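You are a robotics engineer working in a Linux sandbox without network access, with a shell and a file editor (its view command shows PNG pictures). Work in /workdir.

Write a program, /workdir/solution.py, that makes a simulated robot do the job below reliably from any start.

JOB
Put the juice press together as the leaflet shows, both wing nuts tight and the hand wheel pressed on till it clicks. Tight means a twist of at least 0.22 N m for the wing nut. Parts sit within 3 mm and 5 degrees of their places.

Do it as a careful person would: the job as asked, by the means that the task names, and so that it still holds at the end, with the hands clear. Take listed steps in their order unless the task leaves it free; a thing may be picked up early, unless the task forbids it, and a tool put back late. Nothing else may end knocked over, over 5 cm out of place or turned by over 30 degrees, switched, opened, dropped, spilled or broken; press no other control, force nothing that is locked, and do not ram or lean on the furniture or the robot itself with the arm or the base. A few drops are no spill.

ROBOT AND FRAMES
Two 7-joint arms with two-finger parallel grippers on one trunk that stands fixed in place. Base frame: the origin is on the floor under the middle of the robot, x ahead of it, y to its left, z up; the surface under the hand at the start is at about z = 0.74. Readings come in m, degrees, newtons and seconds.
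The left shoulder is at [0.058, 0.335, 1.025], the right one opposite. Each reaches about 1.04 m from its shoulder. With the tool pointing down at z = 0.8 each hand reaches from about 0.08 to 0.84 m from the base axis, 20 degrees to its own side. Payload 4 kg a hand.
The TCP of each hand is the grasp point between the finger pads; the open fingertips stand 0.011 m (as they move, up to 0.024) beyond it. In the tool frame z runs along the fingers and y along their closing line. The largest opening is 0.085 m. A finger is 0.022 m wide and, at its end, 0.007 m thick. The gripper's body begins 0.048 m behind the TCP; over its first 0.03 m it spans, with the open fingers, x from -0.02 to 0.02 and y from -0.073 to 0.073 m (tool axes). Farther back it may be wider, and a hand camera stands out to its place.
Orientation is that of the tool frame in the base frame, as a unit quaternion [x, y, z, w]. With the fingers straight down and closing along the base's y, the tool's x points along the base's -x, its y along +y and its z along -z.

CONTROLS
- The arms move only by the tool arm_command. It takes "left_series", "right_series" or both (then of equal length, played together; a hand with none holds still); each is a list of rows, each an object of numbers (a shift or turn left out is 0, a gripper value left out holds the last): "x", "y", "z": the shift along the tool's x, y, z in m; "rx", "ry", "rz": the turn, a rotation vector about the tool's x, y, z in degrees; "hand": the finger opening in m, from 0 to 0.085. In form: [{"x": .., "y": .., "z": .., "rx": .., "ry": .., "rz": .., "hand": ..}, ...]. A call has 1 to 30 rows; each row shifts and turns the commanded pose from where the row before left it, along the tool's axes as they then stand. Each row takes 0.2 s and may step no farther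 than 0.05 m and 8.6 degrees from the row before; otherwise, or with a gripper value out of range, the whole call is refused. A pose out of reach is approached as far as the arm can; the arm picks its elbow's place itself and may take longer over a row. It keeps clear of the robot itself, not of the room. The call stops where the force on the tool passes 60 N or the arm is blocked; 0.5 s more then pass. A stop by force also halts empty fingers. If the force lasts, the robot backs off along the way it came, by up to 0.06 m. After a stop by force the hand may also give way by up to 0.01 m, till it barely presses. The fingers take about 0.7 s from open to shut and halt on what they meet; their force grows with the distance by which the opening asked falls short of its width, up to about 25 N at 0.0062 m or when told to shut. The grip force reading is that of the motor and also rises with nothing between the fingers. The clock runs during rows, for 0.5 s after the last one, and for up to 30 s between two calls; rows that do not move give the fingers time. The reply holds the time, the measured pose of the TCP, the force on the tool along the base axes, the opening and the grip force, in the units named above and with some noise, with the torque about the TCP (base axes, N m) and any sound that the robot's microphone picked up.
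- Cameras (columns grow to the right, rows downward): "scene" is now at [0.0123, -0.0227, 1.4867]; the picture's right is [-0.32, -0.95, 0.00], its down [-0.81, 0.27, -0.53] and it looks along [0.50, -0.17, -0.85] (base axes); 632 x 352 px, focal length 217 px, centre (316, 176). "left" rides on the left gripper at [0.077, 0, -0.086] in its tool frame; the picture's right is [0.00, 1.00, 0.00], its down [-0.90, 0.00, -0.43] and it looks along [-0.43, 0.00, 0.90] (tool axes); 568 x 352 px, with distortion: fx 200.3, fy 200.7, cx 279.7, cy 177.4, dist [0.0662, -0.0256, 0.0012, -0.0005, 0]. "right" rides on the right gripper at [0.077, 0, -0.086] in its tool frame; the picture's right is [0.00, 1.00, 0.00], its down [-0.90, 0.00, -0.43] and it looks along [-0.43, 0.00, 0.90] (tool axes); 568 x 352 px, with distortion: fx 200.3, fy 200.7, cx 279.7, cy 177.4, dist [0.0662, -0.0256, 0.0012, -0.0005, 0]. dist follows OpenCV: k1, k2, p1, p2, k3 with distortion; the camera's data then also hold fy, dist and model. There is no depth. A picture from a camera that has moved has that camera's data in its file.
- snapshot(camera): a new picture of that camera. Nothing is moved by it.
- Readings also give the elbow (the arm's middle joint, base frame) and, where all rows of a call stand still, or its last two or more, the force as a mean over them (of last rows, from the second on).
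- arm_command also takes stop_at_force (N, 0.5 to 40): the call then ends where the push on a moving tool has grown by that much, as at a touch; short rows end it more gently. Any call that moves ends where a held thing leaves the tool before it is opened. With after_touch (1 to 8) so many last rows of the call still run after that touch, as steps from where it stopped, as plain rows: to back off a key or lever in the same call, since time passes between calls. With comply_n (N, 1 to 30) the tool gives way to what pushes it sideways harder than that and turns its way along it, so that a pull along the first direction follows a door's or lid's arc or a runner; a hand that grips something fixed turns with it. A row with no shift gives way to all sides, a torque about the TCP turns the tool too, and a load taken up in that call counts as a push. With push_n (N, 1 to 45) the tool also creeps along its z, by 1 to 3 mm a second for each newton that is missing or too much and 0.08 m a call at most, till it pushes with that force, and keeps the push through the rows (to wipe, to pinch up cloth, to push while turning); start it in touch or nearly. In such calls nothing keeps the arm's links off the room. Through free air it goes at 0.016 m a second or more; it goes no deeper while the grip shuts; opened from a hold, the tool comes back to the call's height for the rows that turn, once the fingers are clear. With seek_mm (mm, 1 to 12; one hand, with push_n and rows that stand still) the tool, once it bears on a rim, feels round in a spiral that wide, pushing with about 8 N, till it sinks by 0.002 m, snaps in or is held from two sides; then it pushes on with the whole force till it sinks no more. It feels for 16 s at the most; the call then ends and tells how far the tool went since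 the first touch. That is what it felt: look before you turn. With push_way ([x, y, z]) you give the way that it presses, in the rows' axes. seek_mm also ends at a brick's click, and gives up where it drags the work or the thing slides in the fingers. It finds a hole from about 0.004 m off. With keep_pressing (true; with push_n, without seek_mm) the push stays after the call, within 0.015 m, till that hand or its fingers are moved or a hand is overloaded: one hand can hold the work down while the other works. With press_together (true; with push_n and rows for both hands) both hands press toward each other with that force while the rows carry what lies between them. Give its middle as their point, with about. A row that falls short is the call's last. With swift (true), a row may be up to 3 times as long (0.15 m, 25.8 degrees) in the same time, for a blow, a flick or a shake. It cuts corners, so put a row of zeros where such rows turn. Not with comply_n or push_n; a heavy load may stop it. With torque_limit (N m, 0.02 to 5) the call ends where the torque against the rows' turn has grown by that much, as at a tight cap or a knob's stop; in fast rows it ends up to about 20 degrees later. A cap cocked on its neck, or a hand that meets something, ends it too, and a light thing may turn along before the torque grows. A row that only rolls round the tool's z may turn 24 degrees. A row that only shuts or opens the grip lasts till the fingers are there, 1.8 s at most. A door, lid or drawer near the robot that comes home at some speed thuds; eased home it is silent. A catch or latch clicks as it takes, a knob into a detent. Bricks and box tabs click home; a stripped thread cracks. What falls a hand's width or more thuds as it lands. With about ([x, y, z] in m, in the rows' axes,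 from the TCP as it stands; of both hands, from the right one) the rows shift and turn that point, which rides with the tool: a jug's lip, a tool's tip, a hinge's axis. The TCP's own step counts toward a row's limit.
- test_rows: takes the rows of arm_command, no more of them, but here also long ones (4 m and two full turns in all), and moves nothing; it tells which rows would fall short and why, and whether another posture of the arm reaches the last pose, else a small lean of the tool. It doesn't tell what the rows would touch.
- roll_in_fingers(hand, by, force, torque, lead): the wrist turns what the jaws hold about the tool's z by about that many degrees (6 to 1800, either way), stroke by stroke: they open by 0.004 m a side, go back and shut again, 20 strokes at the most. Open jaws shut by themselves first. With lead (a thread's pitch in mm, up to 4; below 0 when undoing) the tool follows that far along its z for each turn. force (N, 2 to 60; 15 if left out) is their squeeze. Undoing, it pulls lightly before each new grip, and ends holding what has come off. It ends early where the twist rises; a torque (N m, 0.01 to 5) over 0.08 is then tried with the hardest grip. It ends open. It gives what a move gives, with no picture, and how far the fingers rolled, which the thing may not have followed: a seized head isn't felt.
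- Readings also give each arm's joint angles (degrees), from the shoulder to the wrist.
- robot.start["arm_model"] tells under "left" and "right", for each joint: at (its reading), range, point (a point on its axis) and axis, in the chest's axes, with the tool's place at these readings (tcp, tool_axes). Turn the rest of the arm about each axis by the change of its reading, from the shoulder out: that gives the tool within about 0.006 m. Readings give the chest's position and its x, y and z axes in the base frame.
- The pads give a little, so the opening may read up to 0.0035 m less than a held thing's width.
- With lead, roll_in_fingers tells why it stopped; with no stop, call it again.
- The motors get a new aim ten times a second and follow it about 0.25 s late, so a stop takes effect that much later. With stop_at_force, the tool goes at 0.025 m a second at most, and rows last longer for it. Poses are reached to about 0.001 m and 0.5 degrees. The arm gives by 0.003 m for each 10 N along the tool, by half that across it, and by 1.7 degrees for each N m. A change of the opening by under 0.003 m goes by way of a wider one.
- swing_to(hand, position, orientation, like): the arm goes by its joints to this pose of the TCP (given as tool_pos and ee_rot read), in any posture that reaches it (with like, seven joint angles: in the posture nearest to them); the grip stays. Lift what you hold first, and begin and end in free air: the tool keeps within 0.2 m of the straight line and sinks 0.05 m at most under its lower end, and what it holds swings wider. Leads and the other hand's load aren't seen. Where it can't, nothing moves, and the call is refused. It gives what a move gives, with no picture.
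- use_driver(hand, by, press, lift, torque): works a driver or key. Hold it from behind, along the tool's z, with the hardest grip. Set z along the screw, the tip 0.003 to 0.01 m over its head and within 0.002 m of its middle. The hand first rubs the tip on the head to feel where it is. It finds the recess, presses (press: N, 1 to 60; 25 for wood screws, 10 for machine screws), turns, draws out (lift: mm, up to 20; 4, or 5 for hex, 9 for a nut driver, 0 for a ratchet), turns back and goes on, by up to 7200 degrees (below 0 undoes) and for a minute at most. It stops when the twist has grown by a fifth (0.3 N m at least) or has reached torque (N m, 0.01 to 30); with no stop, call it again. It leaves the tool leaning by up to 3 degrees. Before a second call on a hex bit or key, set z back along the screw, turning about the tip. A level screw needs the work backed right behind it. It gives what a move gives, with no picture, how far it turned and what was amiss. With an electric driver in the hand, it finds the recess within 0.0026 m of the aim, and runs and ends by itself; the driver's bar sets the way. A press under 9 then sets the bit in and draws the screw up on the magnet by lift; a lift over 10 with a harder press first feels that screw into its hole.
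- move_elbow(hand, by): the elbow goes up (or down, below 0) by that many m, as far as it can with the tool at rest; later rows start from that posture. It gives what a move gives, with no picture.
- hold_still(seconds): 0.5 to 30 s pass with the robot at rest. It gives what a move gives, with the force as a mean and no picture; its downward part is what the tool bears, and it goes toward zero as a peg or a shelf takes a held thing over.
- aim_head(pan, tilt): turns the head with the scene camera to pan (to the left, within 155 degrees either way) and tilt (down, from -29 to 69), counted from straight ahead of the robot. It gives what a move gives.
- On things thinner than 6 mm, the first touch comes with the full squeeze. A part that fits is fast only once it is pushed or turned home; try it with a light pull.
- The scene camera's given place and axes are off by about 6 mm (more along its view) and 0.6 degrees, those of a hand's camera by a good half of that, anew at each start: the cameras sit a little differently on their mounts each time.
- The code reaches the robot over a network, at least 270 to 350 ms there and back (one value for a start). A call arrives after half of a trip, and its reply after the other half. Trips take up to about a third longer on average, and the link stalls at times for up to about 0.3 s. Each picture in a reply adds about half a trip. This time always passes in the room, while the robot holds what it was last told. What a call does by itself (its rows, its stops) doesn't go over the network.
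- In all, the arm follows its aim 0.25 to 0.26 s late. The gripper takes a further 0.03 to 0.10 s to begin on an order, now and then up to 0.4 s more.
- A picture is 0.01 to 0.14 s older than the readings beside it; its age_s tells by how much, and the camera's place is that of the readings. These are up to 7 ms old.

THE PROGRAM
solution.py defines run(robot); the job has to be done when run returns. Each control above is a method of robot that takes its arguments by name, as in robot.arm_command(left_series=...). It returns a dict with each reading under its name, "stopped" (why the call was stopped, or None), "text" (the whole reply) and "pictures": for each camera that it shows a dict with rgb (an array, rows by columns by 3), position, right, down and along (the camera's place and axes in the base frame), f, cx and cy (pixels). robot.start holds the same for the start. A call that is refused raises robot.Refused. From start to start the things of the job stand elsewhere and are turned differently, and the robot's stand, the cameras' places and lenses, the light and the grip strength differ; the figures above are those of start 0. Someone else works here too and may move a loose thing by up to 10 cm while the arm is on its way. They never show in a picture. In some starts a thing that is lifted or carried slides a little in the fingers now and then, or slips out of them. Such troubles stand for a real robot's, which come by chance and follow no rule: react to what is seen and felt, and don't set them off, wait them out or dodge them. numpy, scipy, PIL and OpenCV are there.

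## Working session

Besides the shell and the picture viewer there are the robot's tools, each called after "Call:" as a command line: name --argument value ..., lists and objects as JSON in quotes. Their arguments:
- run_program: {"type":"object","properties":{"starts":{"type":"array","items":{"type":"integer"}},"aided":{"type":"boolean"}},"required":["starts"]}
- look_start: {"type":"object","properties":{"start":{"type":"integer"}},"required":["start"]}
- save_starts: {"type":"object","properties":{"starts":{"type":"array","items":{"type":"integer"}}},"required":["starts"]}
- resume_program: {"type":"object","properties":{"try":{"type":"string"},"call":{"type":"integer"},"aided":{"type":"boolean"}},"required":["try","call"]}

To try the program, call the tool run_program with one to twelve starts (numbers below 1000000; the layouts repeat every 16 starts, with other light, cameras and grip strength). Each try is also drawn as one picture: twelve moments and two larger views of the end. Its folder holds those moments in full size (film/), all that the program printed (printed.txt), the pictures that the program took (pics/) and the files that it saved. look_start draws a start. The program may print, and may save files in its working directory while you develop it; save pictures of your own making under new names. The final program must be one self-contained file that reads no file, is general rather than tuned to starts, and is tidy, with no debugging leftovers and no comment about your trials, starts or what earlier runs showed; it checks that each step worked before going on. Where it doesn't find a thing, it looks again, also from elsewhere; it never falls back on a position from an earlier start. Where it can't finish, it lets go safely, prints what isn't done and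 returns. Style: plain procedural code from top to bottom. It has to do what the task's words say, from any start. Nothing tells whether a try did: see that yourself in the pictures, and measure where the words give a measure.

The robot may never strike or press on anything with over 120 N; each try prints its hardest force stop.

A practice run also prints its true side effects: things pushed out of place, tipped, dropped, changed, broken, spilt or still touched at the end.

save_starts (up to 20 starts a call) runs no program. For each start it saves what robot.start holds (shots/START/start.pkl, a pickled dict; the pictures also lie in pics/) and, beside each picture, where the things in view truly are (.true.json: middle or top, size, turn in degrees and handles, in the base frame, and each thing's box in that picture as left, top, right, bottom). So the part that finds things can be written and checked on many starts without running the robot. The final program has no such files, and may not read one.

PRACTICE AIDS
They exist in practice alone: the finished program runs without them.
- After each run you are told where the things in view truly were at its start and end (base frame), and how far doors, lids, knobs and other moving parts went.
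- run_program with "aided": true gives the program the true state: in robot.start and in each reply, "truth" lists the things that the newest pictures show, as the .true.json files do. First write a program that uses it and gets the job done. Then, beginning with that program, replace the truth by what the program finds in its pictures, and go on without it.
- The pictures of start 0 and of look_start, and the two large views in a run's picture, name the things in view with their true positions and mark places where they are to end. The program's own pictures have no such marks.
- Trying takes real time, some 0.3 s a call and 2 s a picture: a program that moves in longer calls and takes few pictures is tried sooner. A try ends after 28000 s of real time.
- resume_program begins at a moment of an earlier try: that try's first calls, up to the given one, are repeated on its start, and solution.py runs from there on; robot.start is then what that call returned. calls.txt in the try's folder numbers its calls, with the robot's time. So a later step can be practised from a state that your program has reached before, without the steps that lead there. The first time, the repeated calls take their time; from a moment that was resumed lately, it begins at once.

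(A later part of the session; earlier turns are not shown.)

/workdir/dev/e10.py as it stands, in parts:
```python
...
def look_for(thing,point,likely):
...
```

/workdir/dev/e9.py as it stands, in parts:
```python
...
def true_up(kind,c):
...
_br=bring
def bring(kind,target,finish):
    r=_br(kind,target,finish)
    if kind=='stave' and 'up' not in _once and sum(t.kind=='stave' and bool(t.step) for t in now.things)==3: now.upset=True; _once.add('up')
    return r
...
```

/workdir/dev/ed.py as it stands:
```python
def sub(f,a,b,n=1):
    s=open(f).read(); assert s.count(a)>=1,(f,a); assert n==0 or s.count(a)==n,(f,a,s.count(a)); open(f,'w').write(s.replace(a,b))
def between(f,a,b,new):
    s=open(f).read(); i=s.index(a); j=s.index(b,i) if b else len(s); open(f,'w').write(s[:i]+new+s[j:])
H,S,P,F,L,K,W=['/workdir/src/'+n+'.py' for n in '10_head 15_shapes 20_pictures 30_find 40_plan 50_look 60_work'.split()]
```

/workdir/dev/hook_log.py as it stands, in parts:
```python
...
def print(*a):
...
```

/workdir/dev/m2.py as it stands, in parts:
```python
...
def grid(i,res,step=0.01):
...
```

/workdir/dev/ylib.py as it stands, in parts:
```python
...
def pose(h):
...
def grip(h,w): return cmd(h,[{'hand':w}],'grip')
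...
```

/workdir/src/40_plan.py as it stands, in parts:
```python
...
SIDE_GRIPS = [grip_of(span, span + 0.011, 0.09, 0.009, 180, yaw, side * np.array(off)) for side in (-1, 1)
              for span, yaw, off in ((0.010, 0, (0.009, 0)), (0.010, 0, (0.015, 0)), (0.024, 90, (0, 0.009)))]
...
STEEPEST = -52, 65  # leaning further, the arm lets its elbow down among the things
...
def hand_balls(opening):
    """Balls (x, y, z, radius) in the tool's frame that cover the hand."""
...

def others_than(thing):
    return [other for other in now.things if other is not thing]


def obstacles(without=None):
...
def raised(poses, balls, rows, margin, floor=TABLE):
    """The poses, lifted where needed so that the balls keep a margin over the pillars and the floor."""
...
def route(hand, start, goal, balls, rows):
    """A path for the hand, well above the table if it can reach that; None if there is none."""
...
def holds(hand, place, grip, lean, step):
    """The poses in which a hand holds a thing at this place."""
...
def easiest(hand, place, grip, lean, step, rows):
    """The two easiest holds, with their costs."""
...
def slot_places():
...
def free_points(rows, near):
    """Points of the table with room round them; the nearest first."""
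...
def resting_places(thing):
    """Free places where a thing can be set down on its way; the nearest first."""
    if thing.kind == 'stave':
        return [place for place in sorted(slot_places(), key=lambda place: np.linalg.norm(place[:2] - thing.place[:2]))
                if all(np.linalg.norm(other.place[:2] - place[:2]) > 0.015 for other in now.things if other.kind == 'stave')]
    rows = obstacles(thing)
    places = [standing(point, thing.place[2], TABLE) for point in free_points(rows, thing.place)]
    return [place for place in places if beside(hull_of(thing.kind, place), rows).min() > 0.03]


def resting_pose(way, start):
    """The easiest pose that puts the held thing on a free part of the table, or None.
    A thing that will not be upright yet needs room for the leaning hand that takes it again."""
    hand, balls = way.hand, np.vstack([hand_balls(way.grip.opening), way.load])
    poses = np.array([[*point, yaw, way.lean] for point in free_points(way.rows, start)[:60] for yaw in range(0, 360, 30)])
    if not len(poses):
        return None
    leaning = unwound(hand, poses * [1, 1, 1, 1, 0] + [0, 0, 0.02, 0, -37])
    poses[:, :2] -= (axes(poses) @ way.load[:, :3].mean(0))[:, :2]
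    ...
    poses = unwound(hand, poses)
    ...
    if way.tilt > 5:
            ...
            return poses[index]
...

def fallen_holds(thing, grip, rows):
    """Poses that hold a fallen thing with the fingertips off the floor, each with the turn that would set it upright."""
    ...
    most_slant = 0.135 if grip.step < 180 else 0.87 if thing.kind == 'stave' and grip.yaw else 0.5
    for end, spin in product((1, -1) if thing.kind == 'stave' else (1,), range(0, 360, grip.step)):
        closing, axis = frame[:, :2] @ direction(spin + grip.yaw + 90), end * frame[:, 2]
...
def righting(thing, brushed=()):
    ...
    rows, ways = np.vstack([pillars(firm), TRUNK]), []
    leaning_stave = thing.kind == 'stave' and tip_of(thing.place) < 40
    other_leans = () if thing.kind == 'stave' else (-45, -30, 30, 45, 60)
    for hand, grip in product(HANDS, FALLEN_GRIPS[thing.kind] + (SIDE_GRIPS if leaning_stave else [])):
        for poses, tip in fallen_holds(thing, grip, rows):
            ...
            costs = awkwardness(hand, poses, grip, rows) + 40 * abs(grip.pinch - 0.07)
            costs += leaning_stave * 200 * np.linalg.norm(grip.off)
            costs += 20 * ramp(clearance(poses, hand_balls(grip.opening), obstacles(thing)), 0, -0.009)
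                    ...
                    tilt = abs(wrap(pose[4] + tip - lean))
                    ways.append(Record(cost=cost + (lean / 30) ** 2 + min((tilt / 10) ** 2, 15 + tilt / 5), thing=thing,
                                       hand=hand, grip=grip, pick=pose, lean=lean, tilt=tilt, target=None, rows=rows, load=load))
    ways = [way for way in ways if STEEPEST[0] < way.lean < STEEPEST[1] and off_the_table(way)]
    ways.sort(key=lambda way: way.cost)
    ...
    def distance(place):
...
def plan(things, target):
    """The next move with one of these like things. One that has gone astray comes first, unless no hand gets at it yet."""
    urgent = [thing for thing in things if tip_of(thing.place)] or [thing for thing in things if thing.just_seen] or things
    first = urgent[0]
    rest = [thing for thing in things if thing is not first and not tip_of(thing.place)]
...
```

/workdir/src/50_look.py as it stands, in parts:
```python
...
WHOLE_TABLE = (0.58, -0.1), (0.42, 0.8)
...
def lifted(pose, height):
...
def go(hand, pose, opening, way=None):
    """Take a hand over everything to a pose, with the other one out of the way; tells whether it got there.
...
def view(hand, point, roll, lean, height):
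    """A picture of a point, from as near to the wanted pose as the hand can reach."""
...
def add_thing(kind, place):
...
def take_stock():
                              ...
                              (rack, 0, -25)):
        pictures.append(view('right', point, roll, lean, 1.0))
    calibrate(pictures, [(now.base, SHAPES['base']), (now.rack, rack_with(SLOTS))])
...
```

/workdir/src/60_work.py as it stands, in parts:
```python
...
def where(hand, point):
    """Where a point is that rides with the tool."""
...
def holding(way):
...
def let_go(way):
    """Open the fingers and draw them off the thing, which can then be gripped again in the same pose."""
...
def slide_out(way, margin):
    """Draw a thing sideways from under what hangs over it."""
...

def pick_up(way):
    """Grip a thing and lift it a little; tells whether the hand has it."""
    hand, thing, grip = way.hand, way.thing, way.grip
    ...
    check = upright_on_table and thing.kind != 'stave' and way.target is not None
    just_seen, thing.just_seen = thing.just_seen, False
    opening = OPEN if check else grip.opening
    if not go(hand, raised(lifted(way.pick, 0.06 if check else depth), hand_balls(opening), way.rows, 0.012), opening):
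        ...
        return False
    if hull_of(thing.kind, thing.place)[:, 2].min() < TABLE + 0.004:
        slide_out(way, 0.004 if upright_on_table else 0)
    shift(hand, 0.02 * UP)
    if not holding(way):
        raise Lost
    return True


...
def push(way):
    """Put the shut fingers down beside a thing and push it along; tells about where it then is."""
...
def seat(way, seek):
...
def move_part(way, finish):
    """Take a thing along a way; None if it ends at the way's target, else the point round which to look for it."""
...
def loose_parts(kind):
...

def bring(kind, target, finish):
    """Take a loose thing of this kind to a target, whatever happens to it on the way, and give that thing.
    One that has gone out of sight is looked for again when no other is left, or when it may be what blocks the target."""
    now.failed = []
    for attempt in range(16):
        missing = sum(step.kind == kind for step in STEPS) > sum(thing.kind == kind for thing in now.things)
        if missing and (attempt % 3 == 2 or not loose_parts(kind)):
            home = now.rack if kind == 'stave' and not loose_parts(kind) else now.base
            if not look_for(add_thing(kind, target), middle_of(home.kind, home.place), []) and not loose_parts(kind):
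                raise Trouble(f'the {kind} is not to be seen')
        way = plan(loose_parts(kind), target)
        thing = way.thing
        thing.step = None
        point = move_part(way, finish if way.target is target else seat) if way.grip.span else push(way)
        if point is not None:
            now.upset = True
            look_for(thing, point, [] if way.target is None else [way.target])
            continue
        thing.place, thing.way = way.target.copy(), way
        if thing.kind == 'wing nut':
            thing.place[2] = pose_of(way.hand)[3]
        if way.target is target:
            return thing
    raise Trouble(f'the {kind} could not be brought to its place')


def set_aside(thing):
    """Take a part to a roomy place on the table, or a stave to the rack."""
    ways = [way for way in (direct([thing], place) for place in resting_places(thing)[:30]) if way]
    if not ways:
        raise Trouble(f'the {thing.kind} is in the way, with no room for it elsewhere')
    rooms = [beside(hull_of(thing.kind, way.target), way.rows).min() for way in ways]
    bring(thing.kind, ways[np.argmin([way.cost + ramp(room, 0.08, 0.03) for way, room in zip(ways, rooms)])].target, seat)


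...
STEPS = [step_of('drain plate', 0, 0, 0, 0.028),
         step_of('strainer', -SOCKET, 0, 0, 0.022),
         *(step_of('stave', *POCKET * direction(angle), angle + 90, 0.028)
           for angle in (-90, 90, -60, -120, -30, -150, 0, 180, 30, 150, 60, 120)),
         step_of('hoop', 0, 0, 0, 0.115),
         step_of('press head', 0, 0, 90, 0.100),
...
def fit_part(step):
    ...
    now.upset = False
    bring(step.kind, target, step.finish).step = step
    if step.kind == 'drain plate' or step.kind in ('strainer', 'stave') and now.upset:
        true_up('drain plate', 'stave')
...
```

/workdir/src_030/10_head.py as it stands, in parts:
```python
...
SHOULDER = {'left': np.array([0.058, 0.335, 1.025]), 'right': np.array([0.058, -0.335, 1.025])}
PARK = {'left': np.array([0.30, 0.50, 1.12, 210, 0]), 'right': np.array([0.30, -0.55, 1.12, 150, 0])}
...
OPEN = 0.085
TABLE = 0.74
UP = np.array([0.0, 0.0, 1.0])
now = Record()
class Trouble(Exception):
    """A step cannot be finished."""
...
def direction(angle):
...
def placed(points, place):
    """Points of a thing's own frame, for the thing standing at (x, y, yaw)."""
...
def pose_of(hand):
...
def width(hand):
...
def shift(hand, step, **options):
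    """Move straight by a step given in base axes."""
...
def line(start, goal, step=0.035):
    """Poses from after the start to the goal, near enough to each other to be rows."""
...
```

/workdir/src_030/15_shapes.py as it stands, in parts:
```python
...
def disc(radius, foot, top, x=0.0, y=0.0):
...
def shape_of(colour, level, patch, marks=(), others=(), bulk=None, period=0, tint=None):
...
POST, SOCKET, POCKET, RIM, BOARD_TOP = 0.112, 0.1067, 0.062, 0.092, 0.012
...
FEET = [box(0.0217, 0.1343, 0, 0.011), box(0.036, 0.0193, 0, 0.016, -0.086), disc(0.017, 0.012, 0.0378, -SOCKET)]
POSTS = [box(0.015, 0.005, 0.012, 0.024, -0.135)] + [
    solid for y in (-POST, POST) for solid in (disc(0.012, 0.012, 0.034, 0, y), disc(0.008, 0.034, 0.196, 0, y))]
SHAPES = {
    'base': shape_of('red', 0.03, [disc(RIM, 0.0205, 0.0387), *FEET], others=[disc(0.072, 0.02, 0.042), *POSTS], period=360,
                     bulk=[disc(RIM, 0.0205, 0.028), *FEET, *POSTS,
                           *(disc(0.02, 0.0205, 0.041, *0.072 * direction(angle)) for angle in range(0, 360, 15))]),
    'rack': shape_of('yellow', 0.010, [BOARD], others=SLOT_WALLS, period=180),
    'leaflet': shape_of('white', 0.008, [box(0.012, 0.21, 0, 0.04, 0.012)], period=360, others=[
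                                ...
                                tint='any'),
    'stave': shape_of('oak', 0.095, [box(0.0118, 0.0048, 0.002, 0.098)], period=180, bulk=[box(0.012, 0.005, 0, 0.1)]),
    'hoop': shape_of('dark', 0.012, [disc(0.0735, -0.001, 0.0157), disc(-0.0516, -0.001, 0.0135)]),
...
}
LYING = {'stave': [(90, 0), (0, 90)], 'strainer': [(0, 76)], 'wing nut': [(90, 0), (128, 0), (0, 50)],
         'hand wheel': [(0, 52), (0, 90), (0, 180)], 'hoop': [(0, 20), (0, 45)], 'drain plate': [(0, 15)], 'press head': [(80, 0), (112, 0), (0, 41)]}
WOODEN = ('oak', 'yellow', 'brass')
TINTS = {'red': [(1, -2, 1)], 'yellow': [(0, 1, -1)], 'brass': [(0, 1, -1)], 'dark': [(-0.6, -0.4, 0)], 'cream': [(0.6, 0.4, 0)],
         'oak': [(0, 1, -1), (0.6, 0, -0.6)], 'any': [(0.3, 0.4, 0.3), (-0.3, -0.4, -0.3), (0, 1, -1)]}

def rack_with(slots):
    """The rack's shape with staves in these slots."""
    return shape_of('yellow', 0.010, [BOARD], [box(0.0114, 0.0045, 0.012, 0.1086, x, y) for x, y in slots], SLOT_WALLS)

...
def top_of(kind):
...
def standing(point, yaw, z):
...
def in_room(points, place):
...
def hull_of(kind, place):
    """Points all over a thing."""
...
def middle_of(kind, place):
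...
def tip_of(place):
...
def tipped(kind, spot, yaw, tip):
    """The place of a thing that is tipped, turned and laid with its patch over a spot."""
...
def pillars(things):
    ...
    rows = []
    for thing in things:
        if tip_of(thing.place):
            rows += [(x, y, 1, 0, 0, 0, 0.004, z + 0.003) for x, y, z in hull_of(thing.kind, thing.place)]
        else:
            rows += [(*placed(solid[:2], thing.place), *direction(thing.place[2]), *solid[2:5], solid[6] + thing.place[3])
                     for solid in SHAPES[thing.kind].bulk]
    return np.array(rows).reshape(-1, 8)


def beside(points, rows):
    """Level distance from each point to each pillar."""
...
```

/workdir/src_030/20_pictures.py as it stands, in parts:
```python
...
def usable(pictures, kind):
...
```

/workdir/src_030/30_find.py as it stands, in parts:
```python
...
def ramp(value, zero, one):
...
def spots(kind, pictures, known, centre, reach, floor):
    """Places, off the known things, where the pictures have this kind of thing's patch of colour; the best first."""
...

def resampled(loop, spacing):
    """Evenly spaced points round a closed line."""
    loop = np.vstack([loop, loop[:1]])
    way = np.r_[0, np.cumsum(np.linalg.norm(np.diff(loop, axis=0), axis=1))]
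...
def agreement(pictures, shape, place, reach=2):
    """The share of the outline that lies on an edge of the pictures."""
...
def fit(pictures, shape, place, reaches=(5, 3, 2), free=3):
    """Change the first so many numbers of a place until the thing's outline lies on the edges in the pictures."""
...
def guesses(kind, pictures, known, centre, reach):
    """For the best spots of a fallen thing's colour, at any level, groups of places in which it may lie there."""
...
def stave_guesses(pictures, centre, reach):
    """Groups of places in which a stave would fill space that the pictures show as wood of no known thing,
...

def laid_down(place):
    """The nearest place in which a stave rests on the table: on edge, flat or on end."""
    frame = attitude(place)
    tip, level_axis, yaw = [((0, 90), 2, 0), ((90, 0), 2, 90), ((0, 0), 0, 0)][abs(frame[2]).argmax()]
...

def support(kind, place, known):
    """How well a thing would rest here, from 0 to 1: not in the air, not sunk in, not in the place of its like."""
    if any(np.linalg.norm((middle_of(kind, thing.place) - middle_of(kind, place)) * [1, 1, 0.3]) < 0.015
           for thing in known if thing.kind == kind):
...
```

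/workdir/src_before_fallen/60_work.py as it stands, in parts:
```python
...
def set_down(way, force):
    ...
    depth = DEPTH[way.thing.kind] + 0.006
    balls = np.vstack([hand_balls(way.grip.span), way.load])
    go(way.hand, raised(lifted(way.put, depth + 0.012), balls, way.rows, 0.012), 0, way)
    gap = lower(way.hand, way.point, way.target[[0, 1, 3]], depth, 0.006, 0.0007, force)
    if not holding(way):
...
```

```bash
cd /workdir; cp -r src src_033; python3 - <<'E'
exec(open('dev/ed.py').read())
sub(W,'''    if hull_of(thing.kind, thing.place)[:, 2].min() < TABLE + 0.004:
        slide_out(way, 0.004 if upright_on_table else 0)
    shift(hand, 0.02 * UP)
    if not holding(way):
        raise Lost
    return True
''','''    if hull_of(thing.kind, thing.place)[:, 2].min() < TABLE + 0.004 and not leaning_stave(thing):
        slide_out(way, 0.004 if upright_on_table else 0)
    shift(hand, 0.02 * UP)
    if not holding(way):
        raise Lost
    if leaning_stave(thing) and snagged(hand):
        shift(hand, -0.02 * UP)
        now.failed.append(way.pick)
        let_go(way)
        return False
    return True
''')
sub(W,'''def pick_up(way):
''','''def snagged(hand):
    """Whether something heavier than a stave hangs on the hand."""
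    now.reply = now.robot.hold_still(seconds=0.5)
    return now.reply[hand + '_wrist_force'][2] < -1.6


def pick_up(way):
''')
sub(L,'''    leaning_stave = thing.kind == 'stave' and tip_of(thing.place) < 40
''','')
sub(L,"(SIDE_GRIPS if leaning_stave else [])","(SIDE_GRIPS if leaning_stave(thing) else [])")
sub(L,"costs += leaning_stave * 200","costs += leaning_stave(thing) * 200")
sub(L,'''def fallen_holds(''','''def leaning_stave(thing):
    return thing.kind == 'stave' and 0 < tip_of(thing.place) < 40


def fallen_holds(''')
E
grep -n "leaning_stave" src/*; awk 'length>120 {print FILENAME": "FNR": "$0}' src/*.py | cut -c5-
```

```text
src/40_plan.py:216:def leaning_stave(thing):
src/40_plan.py:248:    for hand, grip in product(HANDS, FALLEN_GRIPS[thing.kind] + (SIDE_GRIPS if leaning_stave(thing) else [])):
src/40_plan.py:252:            costs += leaning_stave(thing) * 200 * np.linalg.norm(grip.off)
src/60_work.py:111:    if hull_of(thing.kind, thing.place)[:, 2].min() < TABLE + 0.004 and not leaning_stave(thing):
src/60_work.py:116:    if leaning_stave(thing) and snagged(hand):
10_head.py: 79:     """Joint angles with the elbow up, and how much the arm has to spare there: in reach, and to the other arm at rest."""
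10_head.py: 93:     apart = [np.linalg.norm((wrist + SHOULDER[hand] - point[:3])[:, :2], axis=1) - 0.23 for point in (SHOULDER[other], PARK[other])]
10_head.py: 154:         step = np.r_[frame.T @ (pose[:3] - position), Rotation.from_matrix(frame.T @ next_frame).as_rotvec(degrees=True)]
15_shapes.py: 30:     'base': shape_of('red', 0.03, [disc(RIM, 0.0205, 0.0387), *FEET], others=[disc(0.072, 0.02, 0.042), *POSTS], period=360,
15_shapes.py: 39:     'fallen strainer': shape_of('dark', 0.02, [disc(0.0068, 0.019, 0.033)], [disc(0.0108, 0, 0.016), disc(0.0148, 0.016, 0.019)],
15_shapes.py: 54:          'hand wheel': [(0, 52), (0, 90), (0, 180)], 'hoop': [(0, 20), (0, 45)], 'drain plate': [(0, 15)], 'press head': [(80, 0), (112, 0), (0, 41)]}
15_shapes.py: 56: TINTS = {'red': [(1, -2, 1)], 'yellow': [(0, 1, -1)], 'brass': [(0, 1, -1)], 'dark': [(-0.6, -0.4, 0)], 'cream': [(0.6, 0.4, 0)],
15_shapes.py: 123:             rows += [(*placed(solid[:2], thing.place), *direction(thing.place[2]), *solid[2:5], solid[6] + thing.place[3])
30_find.py: 78:         near, far = (cv2.dilate(inside, cv2.getStructuringElement(cv2.MORPH_ELLIPSE, (2 * n + 1,) * 2)) for n in (1, band))
30_find.py: 80:         score = (cv2.filter2D(image, -1, inside / inside.sum()) - cv2.filter2D(backdrop, -1, around / around.sum())) * free
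30_find.py: 84:     return sorted(((score, standing(point, yaw, floor)) for score, point, yaw in zip(best[peaks], grid[peaks], yaws[peaks])),
30_find.py: 100:         return resampled(np.c_[corners, np.where(((corners - solid[:2]) * (eye[:2] - corners)).sum(1) < 0, *solid[5:])], spacing)
30_find.py: 256:         spots_across = [standing(placed((x, y), now.rack.place), 0, TABLE + BOARD_TOP) for y in (-0.012, -0.004, 0.004, 0.012)]
30_find.py: 257:         yield [tipped('stave', spot, now.rack.place[2] + yaw + turn, tip) for spot in spots_across for turn in range(-16, 17, 8)]
30_find.py: 275:         slid = [np.insert(in_room(slide * UP, free), [2, 3, 3], free[[2, 4, 5]]) for slide in np.arange(-0.03, 0.031, 0.003)]
30_find.py: 295:     groups = stave_guesses(pictures, centre, reach) if kind == 'stave' else guesses(kind, pictures, known, centre, reach)
40_plan.py: 53:     body = [(0, 0, z, 0.042) for z in np.arange(-0.09, -0.32, -0.036)] + [(0.082, 0, -0.097, 0.03), (-0.042, 0, -0.13, 0.022)]
40_plan.py: 104:         path = np.vstack([line(*pair, 0.045) for pair in zip(corners, corners[1:]) if abs(pair[1] - pair[0]).max() > 1e-6] or [goal])
40_plan.py: 163:             for (pick_cost, pick), (put_cost, put) in product(easiest(hand, thing.place, grip, lean, grip.step, rows), puts):
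40_plan.py: 168:         if route(way.hand, way.pick, way.put, np.vstack([hand_balls(way.grip.opening), way.load]), way.rows) is not None:
40_plan.py: 188:                 if all(np.linalg.norm(other.place[:2] - place[:2]) > 0.015 for other in now.things if other.kind == 'stave')]
40_plan.py: 198:     poses = np.array([[*point, yaw, way.lean] for point in free_points(way.rows, start)[:60] for yaw in range(0, 360, 30)])
40_plan.py: 221:     """Poses that hold a fallen thing with the fingertips off the floor, each with the turn that would set it upright."""
40_plan.py: 228:             pinched = middle + axis * (grip.pinch - top_of(thing.kind) / 2) + frame[:, :2] @ placed(grip.off, (0, 0, spin))
40_plan.py: 231:             fingers = np.vstack([balls[balls[:, 3] < 0.01] for balls in (hand_balls(grip.span), hand_balls(grip.opening))])
40_plan.py: 260:                                        hand=hand, grip=grip, pick=pose, lean=lean, tilt=tilt, target=None, rows=rows, load=load))
40_plan.py: 319:             aside = [place for place in resting_places(thing) if distance(place) > max(reach, distance(thing.place) + 0.05)]
40_plan.py: 345:     """The next move with one of these like things. One that has gone astray comes first, unless no hand gets at it yet."""
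40_plan.py: 346:     urgent = [thing for thing in things if tip_of(thing.place)] or [thing for thing in things if thing.just_seen] or things
50_look.py: 16:     balls = np.vstack([hand_balls(way.grip.opening), way.load] if way else [hand_balls(opening), hand_balls(width(hand))])
50_look.py: 81:         found = [spot for some in (pictures, usable(pictures, kind)) for spot in spots(kind, some, now.things, *WHOLE_TABLE, TABLE)]
50_look.py: 102:     for point, roll, lean in ((base, -140, 0), (base, -70, -20), (base, 0, 0), (base, 70, -20), (base, 140, 0), (rack, 70, 0),
50_look.py: 157:         if seat[3] > TABLE and not tip_of(seat) and np.linalg.norm(middle_of(kind, place) - middle_of(kind, seat)) < 0.008:
60_work.py: 99:         way.pick = min(holds(hand, thing.place, grip, way.pick[4], grip.step), key=lambda pose: abs(pose[3] - way.pick[3]))
60_work.py: 126:     return go(way.hand, raised(lifted(pose, height), np.vstack([hand_balls(way.grip.span), way.load]), way.rows, 0.012), 0, way)
60_work.py: 132:     way.grip = Record(**dict(vars(way.grip), span=width(hand), opening=min(max(way.grip.opening, width(hand) + 0.01), OPEN)))
60_work.py: 256:     One that has gone out of sight is looked for again when no other is left, or when it may be what blocks the target."""
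60_work.py: 286:     bring(thing.kind, ways[np.argmin([way.cost + ramp(room, 0.08, 0.03) for way, room in zip(ways, rooms)])].target, seat)
```

```bash
cd /workdir; python3 - <<'E'
exec(open('dev/ed.py').read())
sub(L,'''def leaning_stave(thing):
    return thing.kind == 'stave' and 0 < tip_of(thing.place) < 40
''','''def on_end(thing):
    """Whether this is a stave that stands on its end, upright or leaning."""
    return thing.kind == 'stave' and tip_of(thing.place) < 40
''')
sub(L,'leaning_stave(thing)','on_end(thing)',0)
sub(W,"and not leaning_stave(thing):","and not entangled:")
sub(W,"if leaning_stave(thing) and snagged(hand):","if entangled and snagged(hand):")
sub(W,"    just_seen, thing.just_seen = thing.just_seen, False\n","    entangled = on_end(thing) and way.target is None\n    just_seen, thing.just_seen = thing.just_seen, False\n")

# hoop check after trouble with the head
between(W,'def bring(','def set_aside(','''def bring(kind, target, finish):
    """Take a loose thing of this kind to a target, whatever happens to it on the way, and give that thing; None if
    an earlier step has come undone. One that has gone out of sight is looked for again when no other is left, or
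    when it may be what blocks the target."""
    now.failed = []
    for attempt in range(16):
        missing = sum(step.kind == kind for step in STEPS) > sum(thing.kind == kind for thing in now.things)
        if missing and (attempt % 3 == 2 or not loose_parts(kind)):
            home = now.rack if kind == 'stave' and not loose_parts(kind) else now.base
            if not look_for(add_thing(kind, target), middle_of(home.kind, home.place), []) and not loose_parts(kind):
                raise Trouble(f'the {kind} is not to be seen')
        way = plan(loose_parts(kind), target)
        thing = way.thing
        thing.step = None
        point = move_part(way, finish if way.target is target else seat) if way.grip.span else push(way)
        if point is None:
            thing.place, thing.way = way.target.copy(), way
            if thing.kind == 'wing nut':
                thing.place[2] = pose_of(way.hand)[3]
            if way.target is target:
                return thing
            continue
        now.upset = True
        look_for(thing, point, [] if way.target is None else [way.target])
        if kind == 'press head' and way.target is target and thing.place[3] < TABLE + 0.02 < target[3]:
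            true_up('hoop', 'press head')
            if loose_parts('hoop'):
                return None
    raise Trouble(f'the {kind} could not be brought to its place')


''')
sub(W,'''    bring(step.kind, target, step.finish).step = step
''','''    thing = bring(step.kind, target, step.finish)
    if thing is None:
        return
    thing.step = step
''')

# long lines
sub(H,'"""Joint angles with the elbow up, and how much the arm has to spare there: in reach, and to the other arm at rest."""',
 '"""Joint angles with the elbow up, and what the arm has to spare there: in reach, and to the other arm at rest."""')
sub(H,'''    apart = [np.linalg.norm((wrist + SHOULDER[hand] - point[:3])[:, :2], axis=1) - 0.23 for point in (SHOULDER[other], PARK[other])]
''','''    apart = [np.linalg.norm((wrist + SHOULDER[hand] - point[:3])[:, :2], axis=1) - 0.23
             for point in (SHOULDER[other], PARK[other])]
''')
sub(H,'''        step = np.r_[frame.T @ (pose[:3] - position), Rotation.from_matrix(frame.T @ next_frame).as_rotvec(degrees=True)]
''','''        turn = Rotation.from_matrix(frame.T @ next_frame).as_rotvec(degrees=True)
        step = np.r_[frame.T @ (pose[:3] - position), turn]
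''')
between(S,"    'base': shape_of(","    'rack': shape_of(","""    'base': shape_of('red', 0.03, [disc(RIM, 0.0205, 0.0387), *FEET], others=[disc(0.072, 0.02, 0.042), *POSTS],
                     period=360, bulk=[disc(RIM, 0.0205, 0.028), *FEET, *POSTS, *POCKET_WALLS]),
""")
sub(S,"SHAPES = {\n","POCKET_WALLS = [disc(0.02, 0.0205, 0.041, *0.072 * direction(angle)) for angle in range(0, 360, 15)]\nSHAPES = {\n")
between(S,"    'fallen strainer': shape_of(","    'stave': shape_of(","""    'fallen strainer': shape_of('dark', 0.02, [disc(0.0068, 0.019, 0.033)], tint='any',
                                marks=[disc(0.0108, 0, 0.016), disc(0.0148, 0.016, 0.019)]),
""")
between(S,"LYING = {","WOODEN =","""LYING = {'stave': [(90, 0), (0, 90)], 'strainer': [(0, 76)], 'wing nut': [(90, 0), (128, 0), (0, 50)],
         'hand wheel': [(0, 52), (0, 90), (0, 180)], 'hoop': [(0, 20), (0, 45)], 'drain plate': [(0, 15)],
         'press head': [(80, 0), (112, 0), (0, 41)]}
""")
between(S,"TINTS = {","\n\ndef rack_with","""TINTS = {'red': [(1, -2, 1)], 'yellow': [(0, 1, -1)], 'brass': [(0, 1, -1)], 'oak': [(0, 1, -1), (0.6, 0, -0.6)],
         'dark': [(-0.6, -0.4, 0)], 'cream': [(0.6, 0.4, 0)], 'any': [(0.3, 0.4, 0.3), (-0.3, -0.4, -0.3), (0, 1, -1)]}
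""")
between(S,"    for thing in things:\n        if tip_of","    return np.array(rows)","""    for thing in things:
        place = thing.place
        if tip_of(place):
            rows += [(x, y, 1, 0, 0, 0, 0.004, z + 0.003) for x, y, z in hull_of(thing.kind, place)]
        else:
            rows += [(*placed(solid[:2], place), *direction(place[2]), *solid[2:5], solid[6] + place[3])
                     for solid in SHAPES[thing.kind].bulk]
""")
sub(F,'''        near, far = (cv2.dilate(inside, cv2.getStructuringElement(cv2.MORPH_ELLIPSE, (2 * n + 1,) * 2)) for n in (1, band))
''','''        near, far = (cv2.dilate(inside, cv2.getStructuringElement(cv2.MORPH_ELLIPSE, (2 * cells + 1,) * 2))
                     for cells in (1, band))
''')
sub(F,'''        score = (cv2.filter2D(image, -1, inside / inside.sum()) - cv2.filter2D(backdrop, -1, around / around.sum())) * free
''','''        score = cv2.filter2D(image, -1, inside / inside.sum()) - cv2.filter2D(backdrop, -1, around / around.sum())
        score *= free
''')
between(F,"    return sorted(((score, standing(point","\n\ndef resampled","""    found = [(score, standing(point, yaw, floor)) for score, point, yaw in zip(best[peaks], grid[peaks], yaws[peaks])]
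    return sorted(found, key=lambda spot: -spot[0])
""")
sub(F,'''        return resampled(np.c_[corners, np.where(((corners - solid[:2]) * (eye[:2] - corners)).sum(1) < 0, *solid[5:])], spacing)
''','''        far_side = ((corners - solid[:2]) * (eye[:2] - corners)).sum(1) < 0
        return resampled(np.c_[corners, np.where(far_side, *solid[5:])], spacing)
''')
between(F,"        spots_across = [","\n\ndef laid_down","""        across = [standing(placed((x, y), now.rack.place), 0, TABLE + BOARD_TOP) for y in np.linspace(-0.012, 0.012, 4)]
        yield [tipped('stave', spot, now.rack.place[2] + yaw + turn, tip)
               for spot in across for turn in range(-16, 17, 8)]
""")
between(F,"        slid = [np.insert(","\n\ndef support","""        slid = [np.insert(in_room(step * UP, free), [2, 3, 3], free[[2, 4, 5]])
                for step in np.arange(-0.03, 0.031, 0.003)]
        yield 0.85, fit(pictures, shape, max(slid, key=lambda place: agreement(pictures, shape, place, 3)), (4, 2), 6)
""")
sub(F,'''    groups = stave_guesses(pictures, centre, reach) if kind == 'stave' else guesses(kind, pictures, known, centre, reach)
''','''    groups = (stave_guesses(pictures, centre, reach) if kind == 'stave'
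              else guesses(kind, pictures, known, centre, reach))
''')
sub(L,'''    body = [(0, 0, z, 0.042) for z in np.arange(-0.09, -0.32, -0.036)] + [(0.082, 0, -0.097, 0.03), (-0.042, 0, -0.13, 0.022)]
''','''    body = [(0, 0, z, 0.042) for z in np.arange(-0.09, -0.32, -0.036)]
    body += [(0.082, 0, -0.097, 0.03), (-0.042, 0, -0.13, 0.022)]
''')
sub(L,'''        path = np.vstack([line(*pair, 0.045) for pair in zip(corners, corners[1:]) if abs(pair[1] - pair[0]).max() > 1e-6] or [goal])
''','''        legs = [line(here, there, 0.045) for here, there in zip(corners, corners[1:]) if abs(there - here).max() > 1e-6]
        path = np.vstack(legs or [goal])
''')
sub(L,'''            for (pick_cost, pick), (put_cost, put) in product(easiest(hand, thing.place, grip, lean, grip.step, rows), puts):
''','''            picks = easiest(hand, thing.place, grip, lean, grip.step, rows)
            for (pick_cost, pick), (put_cost, put) in product(picks, puts):
''')
sub(L,'''        if route(way.hand, way.pick, way.put, np.vstack([hand_balls(way.grip.opening), way.load]), way.rows) is not None:
''','''        if route(way.hand, way.pick, way.put, laden_balls(way), way.rows) is not None:
''')
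sub(L,'''def others_than(''','''def laden_balls(way):
    return np.vstack([hand_balls(way.grip.opening), way.load])


def others_than(''')
sub(L,"hand, balls = way.hand, np.vstack([hand_balls(way.grip.opening), way.load])","hand, balls = way.hand, laden_balls(way)")
sub(K,"    balls = np.vstack([hand_balls(way.grip.opening), way.load] if way else [hand_balls(opening), hand_balls(width(hand))])\n",
 "    balls = laden_balls(way) if way else np.vstack([hand_balls(opening), hand_balls(width(hand))])\n")
between(L,"    if thing.kind == 'stave':\n        return [place for place in sorted(slot","    rows = obstacles(thing)\n    places","""    if thing.kind == 'stave':
        staves = np.array([other.place[:2] for other in now.things if other.kind == 'stave'])
        empty = [place for place in slot_places() if np.linalg.norm(staves - place[:2], axis=1).min() > 0.015]
        return sorted(empty, key=lambda place: np.linalg.norm(place[:2] - thing.place[:2]))
""")
sub(L,'''    poses = np.array([[*point, yaw, way.lean] for point in free_points(way.rows, start)[:60] for yaw in range(0, 360, 30)])
''','''    points = free_points(way.rows, start)[:60]
    poses = np.array([[*point, yaw, way.lean] for point in points for yaw in range(0, 360, 30)])
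''')
sub(L,"Poses that hold a fallen thing with the fingertips off the floor, each with the turn that would set it upright.","Poses that hold a fallen thing with the fingertips off the floor, each with the turn that would right it.")
sub(L,'''            pinched = middle + axis * (grip.pinch - top_of(thing.kind) / 2) + frame[:, :2] @ placed(grip.off, (0, 0, spin))
''','''            pinched = middle + axis * (grip.pinch - top_of(thing.kind) / 2)
            pinched += frame[:, :2] @ placed(grip.off, (0, 0, spin))
''')
sub(L,'''            fingers = np.vstack([balls[balls[:, 3] < 0.01] for balls in (hand_balls(grip.span), hand_balls(grip.opening))])
''','')
sub(L,'''    for end, spin in product((1, -1)''','''    fingers = np.vstack([balls[balls[:, 3] < 0.01] for balls in (hand_balls(grip.span), hand_balls(grip.opening))])
    for end, spin in product((1, -1)''')
between(L,"                    ways.append(Record(cost=cost + (lean / 30)","    ways = [way for way in ways if STEEPEST","""                    total = cost + (lean / 30) ** 2 + min((tilt / 10) ** 2, 15 + tilt / 5)
                    ways.append(Record(cost=total, thing=thing, hand=hand, grip=grip, pick=pose, lean=lean, tilt=tilt,
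                                       target=None, rows=rows, load=load))
""")
sub(L,'''            aside = [place for place in resting_places(thing) if distance(place) > max(reach, distance(thing.place) + 0.05)]
''','''            far_enough = max(reach, distance(thing.place) + 0.05)
            aside = [place for place in resting_places(thing) if distance(place) > far_enough]
''')
between(L,'    """The next move with one of these like things.','    first = urgent[0]','''    """The next move with one of these like things. One that has gone astray comes first, if a hand gets at it."""
    urgent = ([thing for thing in things if tip_of(thing.place)] or [thing for thing in things if thing.just_seen]
              or things)
''')
sub(K,'''        found = [spot for some in (pictures, usable(pictures, kind)) for spot in spots(kind, some, now.things, *WHOLE_TABLE, TABLE)]
''','''        found = [spot for some in (pictures, usable(pictures, kind))
                 for spot in spots(kind, some, now.things, *WHOLE_TABLE, TABLE)]
''')
between(K,"    for point, roll, lean in ((base, -140","        pictures.append(view('right'","""    for point, roll, lean in ((base, -140, 0), (base, -70, -20), (base, 0, 0), (base, 70, -20), (base, 140, 0),
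                              (rack, 70, 0), (rack, 0, -25)):
""")
sub(K,'''        if seat[3] > TABLE and not tip_of(seat) and np.linalg.norm(middle_of(kind, place) - middle_of(kind, seat)) < 0.008:
''','''        apart = np.linalg.norm(middle_of(kind, place) - middle_of(kind, seat))
        if seat[3] > TABLE and not tip_of(seat) and apart < 0.008:
''')
sub(W,'''        way.pick = min(holds(hand, thing.place, grip, way.pick[4], grip.step), key=lambda pose: abs(pose[3] - way.pick[3]))
''','''        picks = holds(hand, thing.place, grip, way.pick[4], grip.step)
        way.pick = picks[abs(picks[:, 3] - way.pick[3]).argmin()]
''')
sub(W,'''    return go(way.hand, raised(lifted(pose, height), np.vstack([hand_balls(way.grip.span), way.load]), way.rows, 0.012), 0, way)
''','''    balls = np.vstack([hand_balls(way.grip.span), way.load])
    return go(way.hand, raised(lifted(pose, height), balls, way.rows, 0.012), 0, way)
''')
sub(W,'''    way.grip = Record(**dict(vars(way.grip), span=width(hand), opening=min(max(way.grip.opening, width(hand) + 0.01), OPEN)))
''','''    opening = min(max(way.grip.opening, width(hand) + 0.01), OPEN)
    way.grip = Record(**dict(vars(way.grip), span=width(hand), opening=opening))
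''')
sub(W,'''    rooms = [beside(hull_of(thing.kind, way.target), way.rows).min() for way in ways]
    bring(thing.kind, ways[np.argmin([way.cost + ramp(room, 0.08, 0.03) for way, room in zip(ways, rooms)])].target, seat)
''','''    costs = [way.cost + ramp(beside(hull_of(thing.kind, way.target), way.rows).min(), 0.08, 0.03) for way in ways]
    bring(thing.kind, ways[np.argmin(costs)].target, seat)
''')
import re,glob
for f in sorted(glob.glob('src/*.py')):
    s=open(f).read().strip('\n')
    s=re.sub(r'\n{4,}','\n\n\n',s)
    open(f,'w').write(s+'\n' if f.endswith('10_head.py') else '\n\n'+s+'\n')
E
cat src/*.py > /tmp/clean.py; awk 'length>120 {print FNR": "$0}' /tmp/clean.py; python -m pyflakes /tmp/clean.py 2>&1 | head; python -m pycodestyle --max-line-length=120 /tmp/clean.py 2>&1 | head -20; grep -n "resting_places" src/*.py; wc -l /tmp/clean.py
```

```text
python3.13: No module named pyflakes
python3.13: No module named pycodestyle
src/40_plan.py:191:def resting_places(thing):
src/40_plan.py:332:            aside = [place for place in resting_places(thing) if distance(place) > far_enough]
src/40_plan.py:346:        for place in resting_places(thing)[:25]:
src/50_look.py:169:    likely = seats = [*seats, thing.place, *(resting_places(thing) if kind == 'stave' else ())]
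src/60_work.py:291:    ways = [way for way in (direct([thing], place) for place in resting_places(thing)[:30]) if way]
1742 /tmp/clean.py
```

```bash
cd /workdir; cat > dev/lint.py <<'E'
import ast,builtins,symtable,sys
src=open(sys.argv[1]).read()
top=symtable.symtable(src,'x','exec')
defined={s.get_name() for s in top.get_symbols() if s.is_assigned() or s.is_imported()}
used=set()
def walk(t):
    for s in t.get_symbols():
        if s.is_global() and s.is_referenced():
            used.add(s.get_name())
            if s.get_name() not in defined and not hasattr(builtins,s.get_name()): print('undefined',s.get_name(),t.get_name())
        if t.get_type()=='function' and s.is_local() and not s.is_referenced() and not s.get_name().startswith(('_','.')):
            if not any(s.get_name() in [x.get_name() for x in c.get_symbols()] for c in allkids(t)): print('unused local',s.get_name(),t.get_name())
        if t.get_type()=='function' and s.is_local() and s.get_name() in defined: print('shadows',s.get_name(),t.get_name())
    for c in t.get_children(): walk(c)
def allkids(t):
    for c in t.get_children():
        yield c; yield from allkids(c)
walk(top)
print('unused',defined-used)
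E
python dev/lint.py /tmp/clean.py; cat dev/p6.py | head -30; cat dev/f2.py | head -20
```

```text
shadows angle wrap
shadows angle direction
shadows row axes
shadows span posture
shadows side posture
shadows row play
shadows row genexpr
shadows x disc
shadows y disc
shadows x box
shadows y box
shadows solid shape_of
shadows x rack_with
shadows y rack_with
shadows solid outline
shadows x outline
shadows y outline
shadows solid corners_of
shadows solid genexpr
shadows yaw standing
shadows solid hull_of
shadows yaw tipped
shadows solid tipped
shadows x pillars
shadows y pillars
shadows solid pillars
shadows x beside
shadows y beside
shadows x lens
shadows y lens
shadows x project
shadows y project
shadows centre ground
shadows x ground
shadows y ground
shadows solid mark
unused local loop mark
unused local kind usable
shadows solid painted
shadows centre spots
shadows yaw spots
shadows solid spots
shadows solid genexpr
shadows solid genexpr
shadows solid genexpr
unused local stops resampled
shadows column resampled
shadows solid contour
shadows solid silhouette
shadows k genexpr
unused local shape agreement
unused local place agreement
unused local reach agreement
unused local shape fit
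shadows yaw matched
shadows centre find
shadows centre guesses
unused local spot guesses
shadows yaw guesses
unused local centre stave_guesses
shadows centre stave_guesses
unused local reach stave_guesses
unused local along stave_guesses
unused local foot stave_guesses
unused local tip stave_guesses
unused local x stave_guesses
shadows x stave_guesses
unused local yaw stave_guesses
shadows yaw stave_guesses
shadows y stave_guesses
shadows yaw laid_down
shadows centre find_fallen
unused local pictures calibrate
unused local mounts errors
unused local places errors
shadows span grip_of
shadows pinch grip_of
shadows yaw grip_of
shadows off grip_of
shadows side hand_balls
shadows x hand_balls
unused local thing others_than
shadows angle routes
unused local rows free_points
unused local staves resting_places
shadows yaw resting_pose
shadows yaw fallen_holds
unused local brushed righting
shadows angle pushing
unused local spot pushing
shadows yaw pushing
unused local far_enough unblocking
shadows x survey
shadows y survey
unused local point rack_views
unused local hand off_place
shadows seat settled
unused local turn look_for
unused local kind loose_parts
unused local closed_in_by true_up
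shadows x step_of
shadows y step_of
shadows yaw step_of
shadows angle genexpr
shadows side genexpr
unused {'run'}
# offline: staves leaning on rack staves
import sys; a0=sys.argv[0]; sys.argv[0]='x'
exec(open('/workdir/dev/p2.py').read())
def leanscene(seed):
    k,n,f=scene(seed,'rack'); rng=np.random.default_rng(seed+999)
    rest=[t for t in loose_parts('stave') if t is not f]
    if not rest: return None
    for _ in range(2000):
        nb=rest[rng.integers(len(rest))]; side=rng.choice([-1,1]); gap=rng.uniform(0.016,0.05); yaw=nb.place[2]+rng.normal(0,20)
        foot=placed((rng.uniform(-.02,.02),side*gap),nb.place); z=TABLE+0.012 if beside(foot,pillars([now.rack])[:1])[0]<0 else TABLE
        pen=rng.uniform(0,0.009)
        for tip in np.arange(6,40,0.5):
            p=np.array([*foot,yaw,z,side*tip,0])
            q=np.array([*foot,yaw,z,side*max(tip-np.degrees(pen/0.1),1),0])
            if room_round(hull_of('stave',q),pillars(rest)).min()<0:
                if tip>7 and room_round(hull_of('stave',p)[hull_of('stave',p)[:,2]>z+0.004],pillars([now.rack])).min()>0: f.place=p; return k,n,f
                break
def job(seed):
    r=leanscene(seed)
    if not r: return None
    k,n,f=r; story=''; t0=time.time()
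    for _ in range(30):
        step=steps_due()[0]; target=tgt(step)
        try: way=plan(loose_parts('stave'),target)
        except Trouble as e: return f'{seed} tip{tip_of(f.place):.0f} {story} FAIL'
        t=way.thing
        if not way.grip.span: return f'{seed} {story} push'
        if t is f:
            c=clearance(way.pick,hand_balls(way.grip.opening),obstacles(f))[0]
            return f'{seed} tip{tip_of(f.place):.0f} {story} '+('side' if np.any(way.grip.off) else 'plain')+(f' BRUSH {c*1000:.0f}' if c<0 else '')+f' {time.time()-t0:.0f}s'
# offline look_for test: python dev/f2.py run statecall kind x y [n pictures]
exec(open('/workdir/dev/lab.py').read())
def runpics(run):
    fs=[f for f in sorted(glob.glob(f'runs/{run}/pics/*.png')) if 'scene' not in f and '/000_' not in f]
    ns=[int(m) for m in re.findall(r'\[(\d+)\] pic ',open(f'runs/{run}/log.txt').read())]
    return fs,ns
def state(run,call):
    vars(now).update(pickle.load(open(f'runs/{run}/state_{call}.pkl','rb')))
    for t in now.things:
        k=getattr(t,'step',getattr(t,'fitted',0)); t.step=STEPS[k-1] if k else None; t.just_seen=getattr(t,'just_seen',False)
if __name__=='__main__':
  for run,call,idx,pt in (('018_start25',148,(0.4891,0.2462),(0.4004,0.3994)),('018_start17',325,(0.6019,-0.0067),(0.5003,0.1504)),('018_start20',239,None,(0.4502,-0.0514))):
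    fs,ns=runpics(run); print(run,len(fs),len(ns)); state(run,call)
    P=[loadpic(f) for f,n in zip(fs,ns) if n>call][:4]
    th=[t for t in now.things if t.kind=='stave' and (tip_of(t.place) if idx is None else np.linalg.norm(t.place[:2]-idx)<0.002)][0]
    if not P: continue
    t0=time.time(); s,p=find_fallen('stave',P,others_than(th),np.array(pt),0.25,[th.place]); print(s,p,time.time()-t0)
```

```bash
cd /workdir; cat src/*.py > solution.py; cp solution.py clean_034.py; cp -r src src_034
```

```text
(no output)
```

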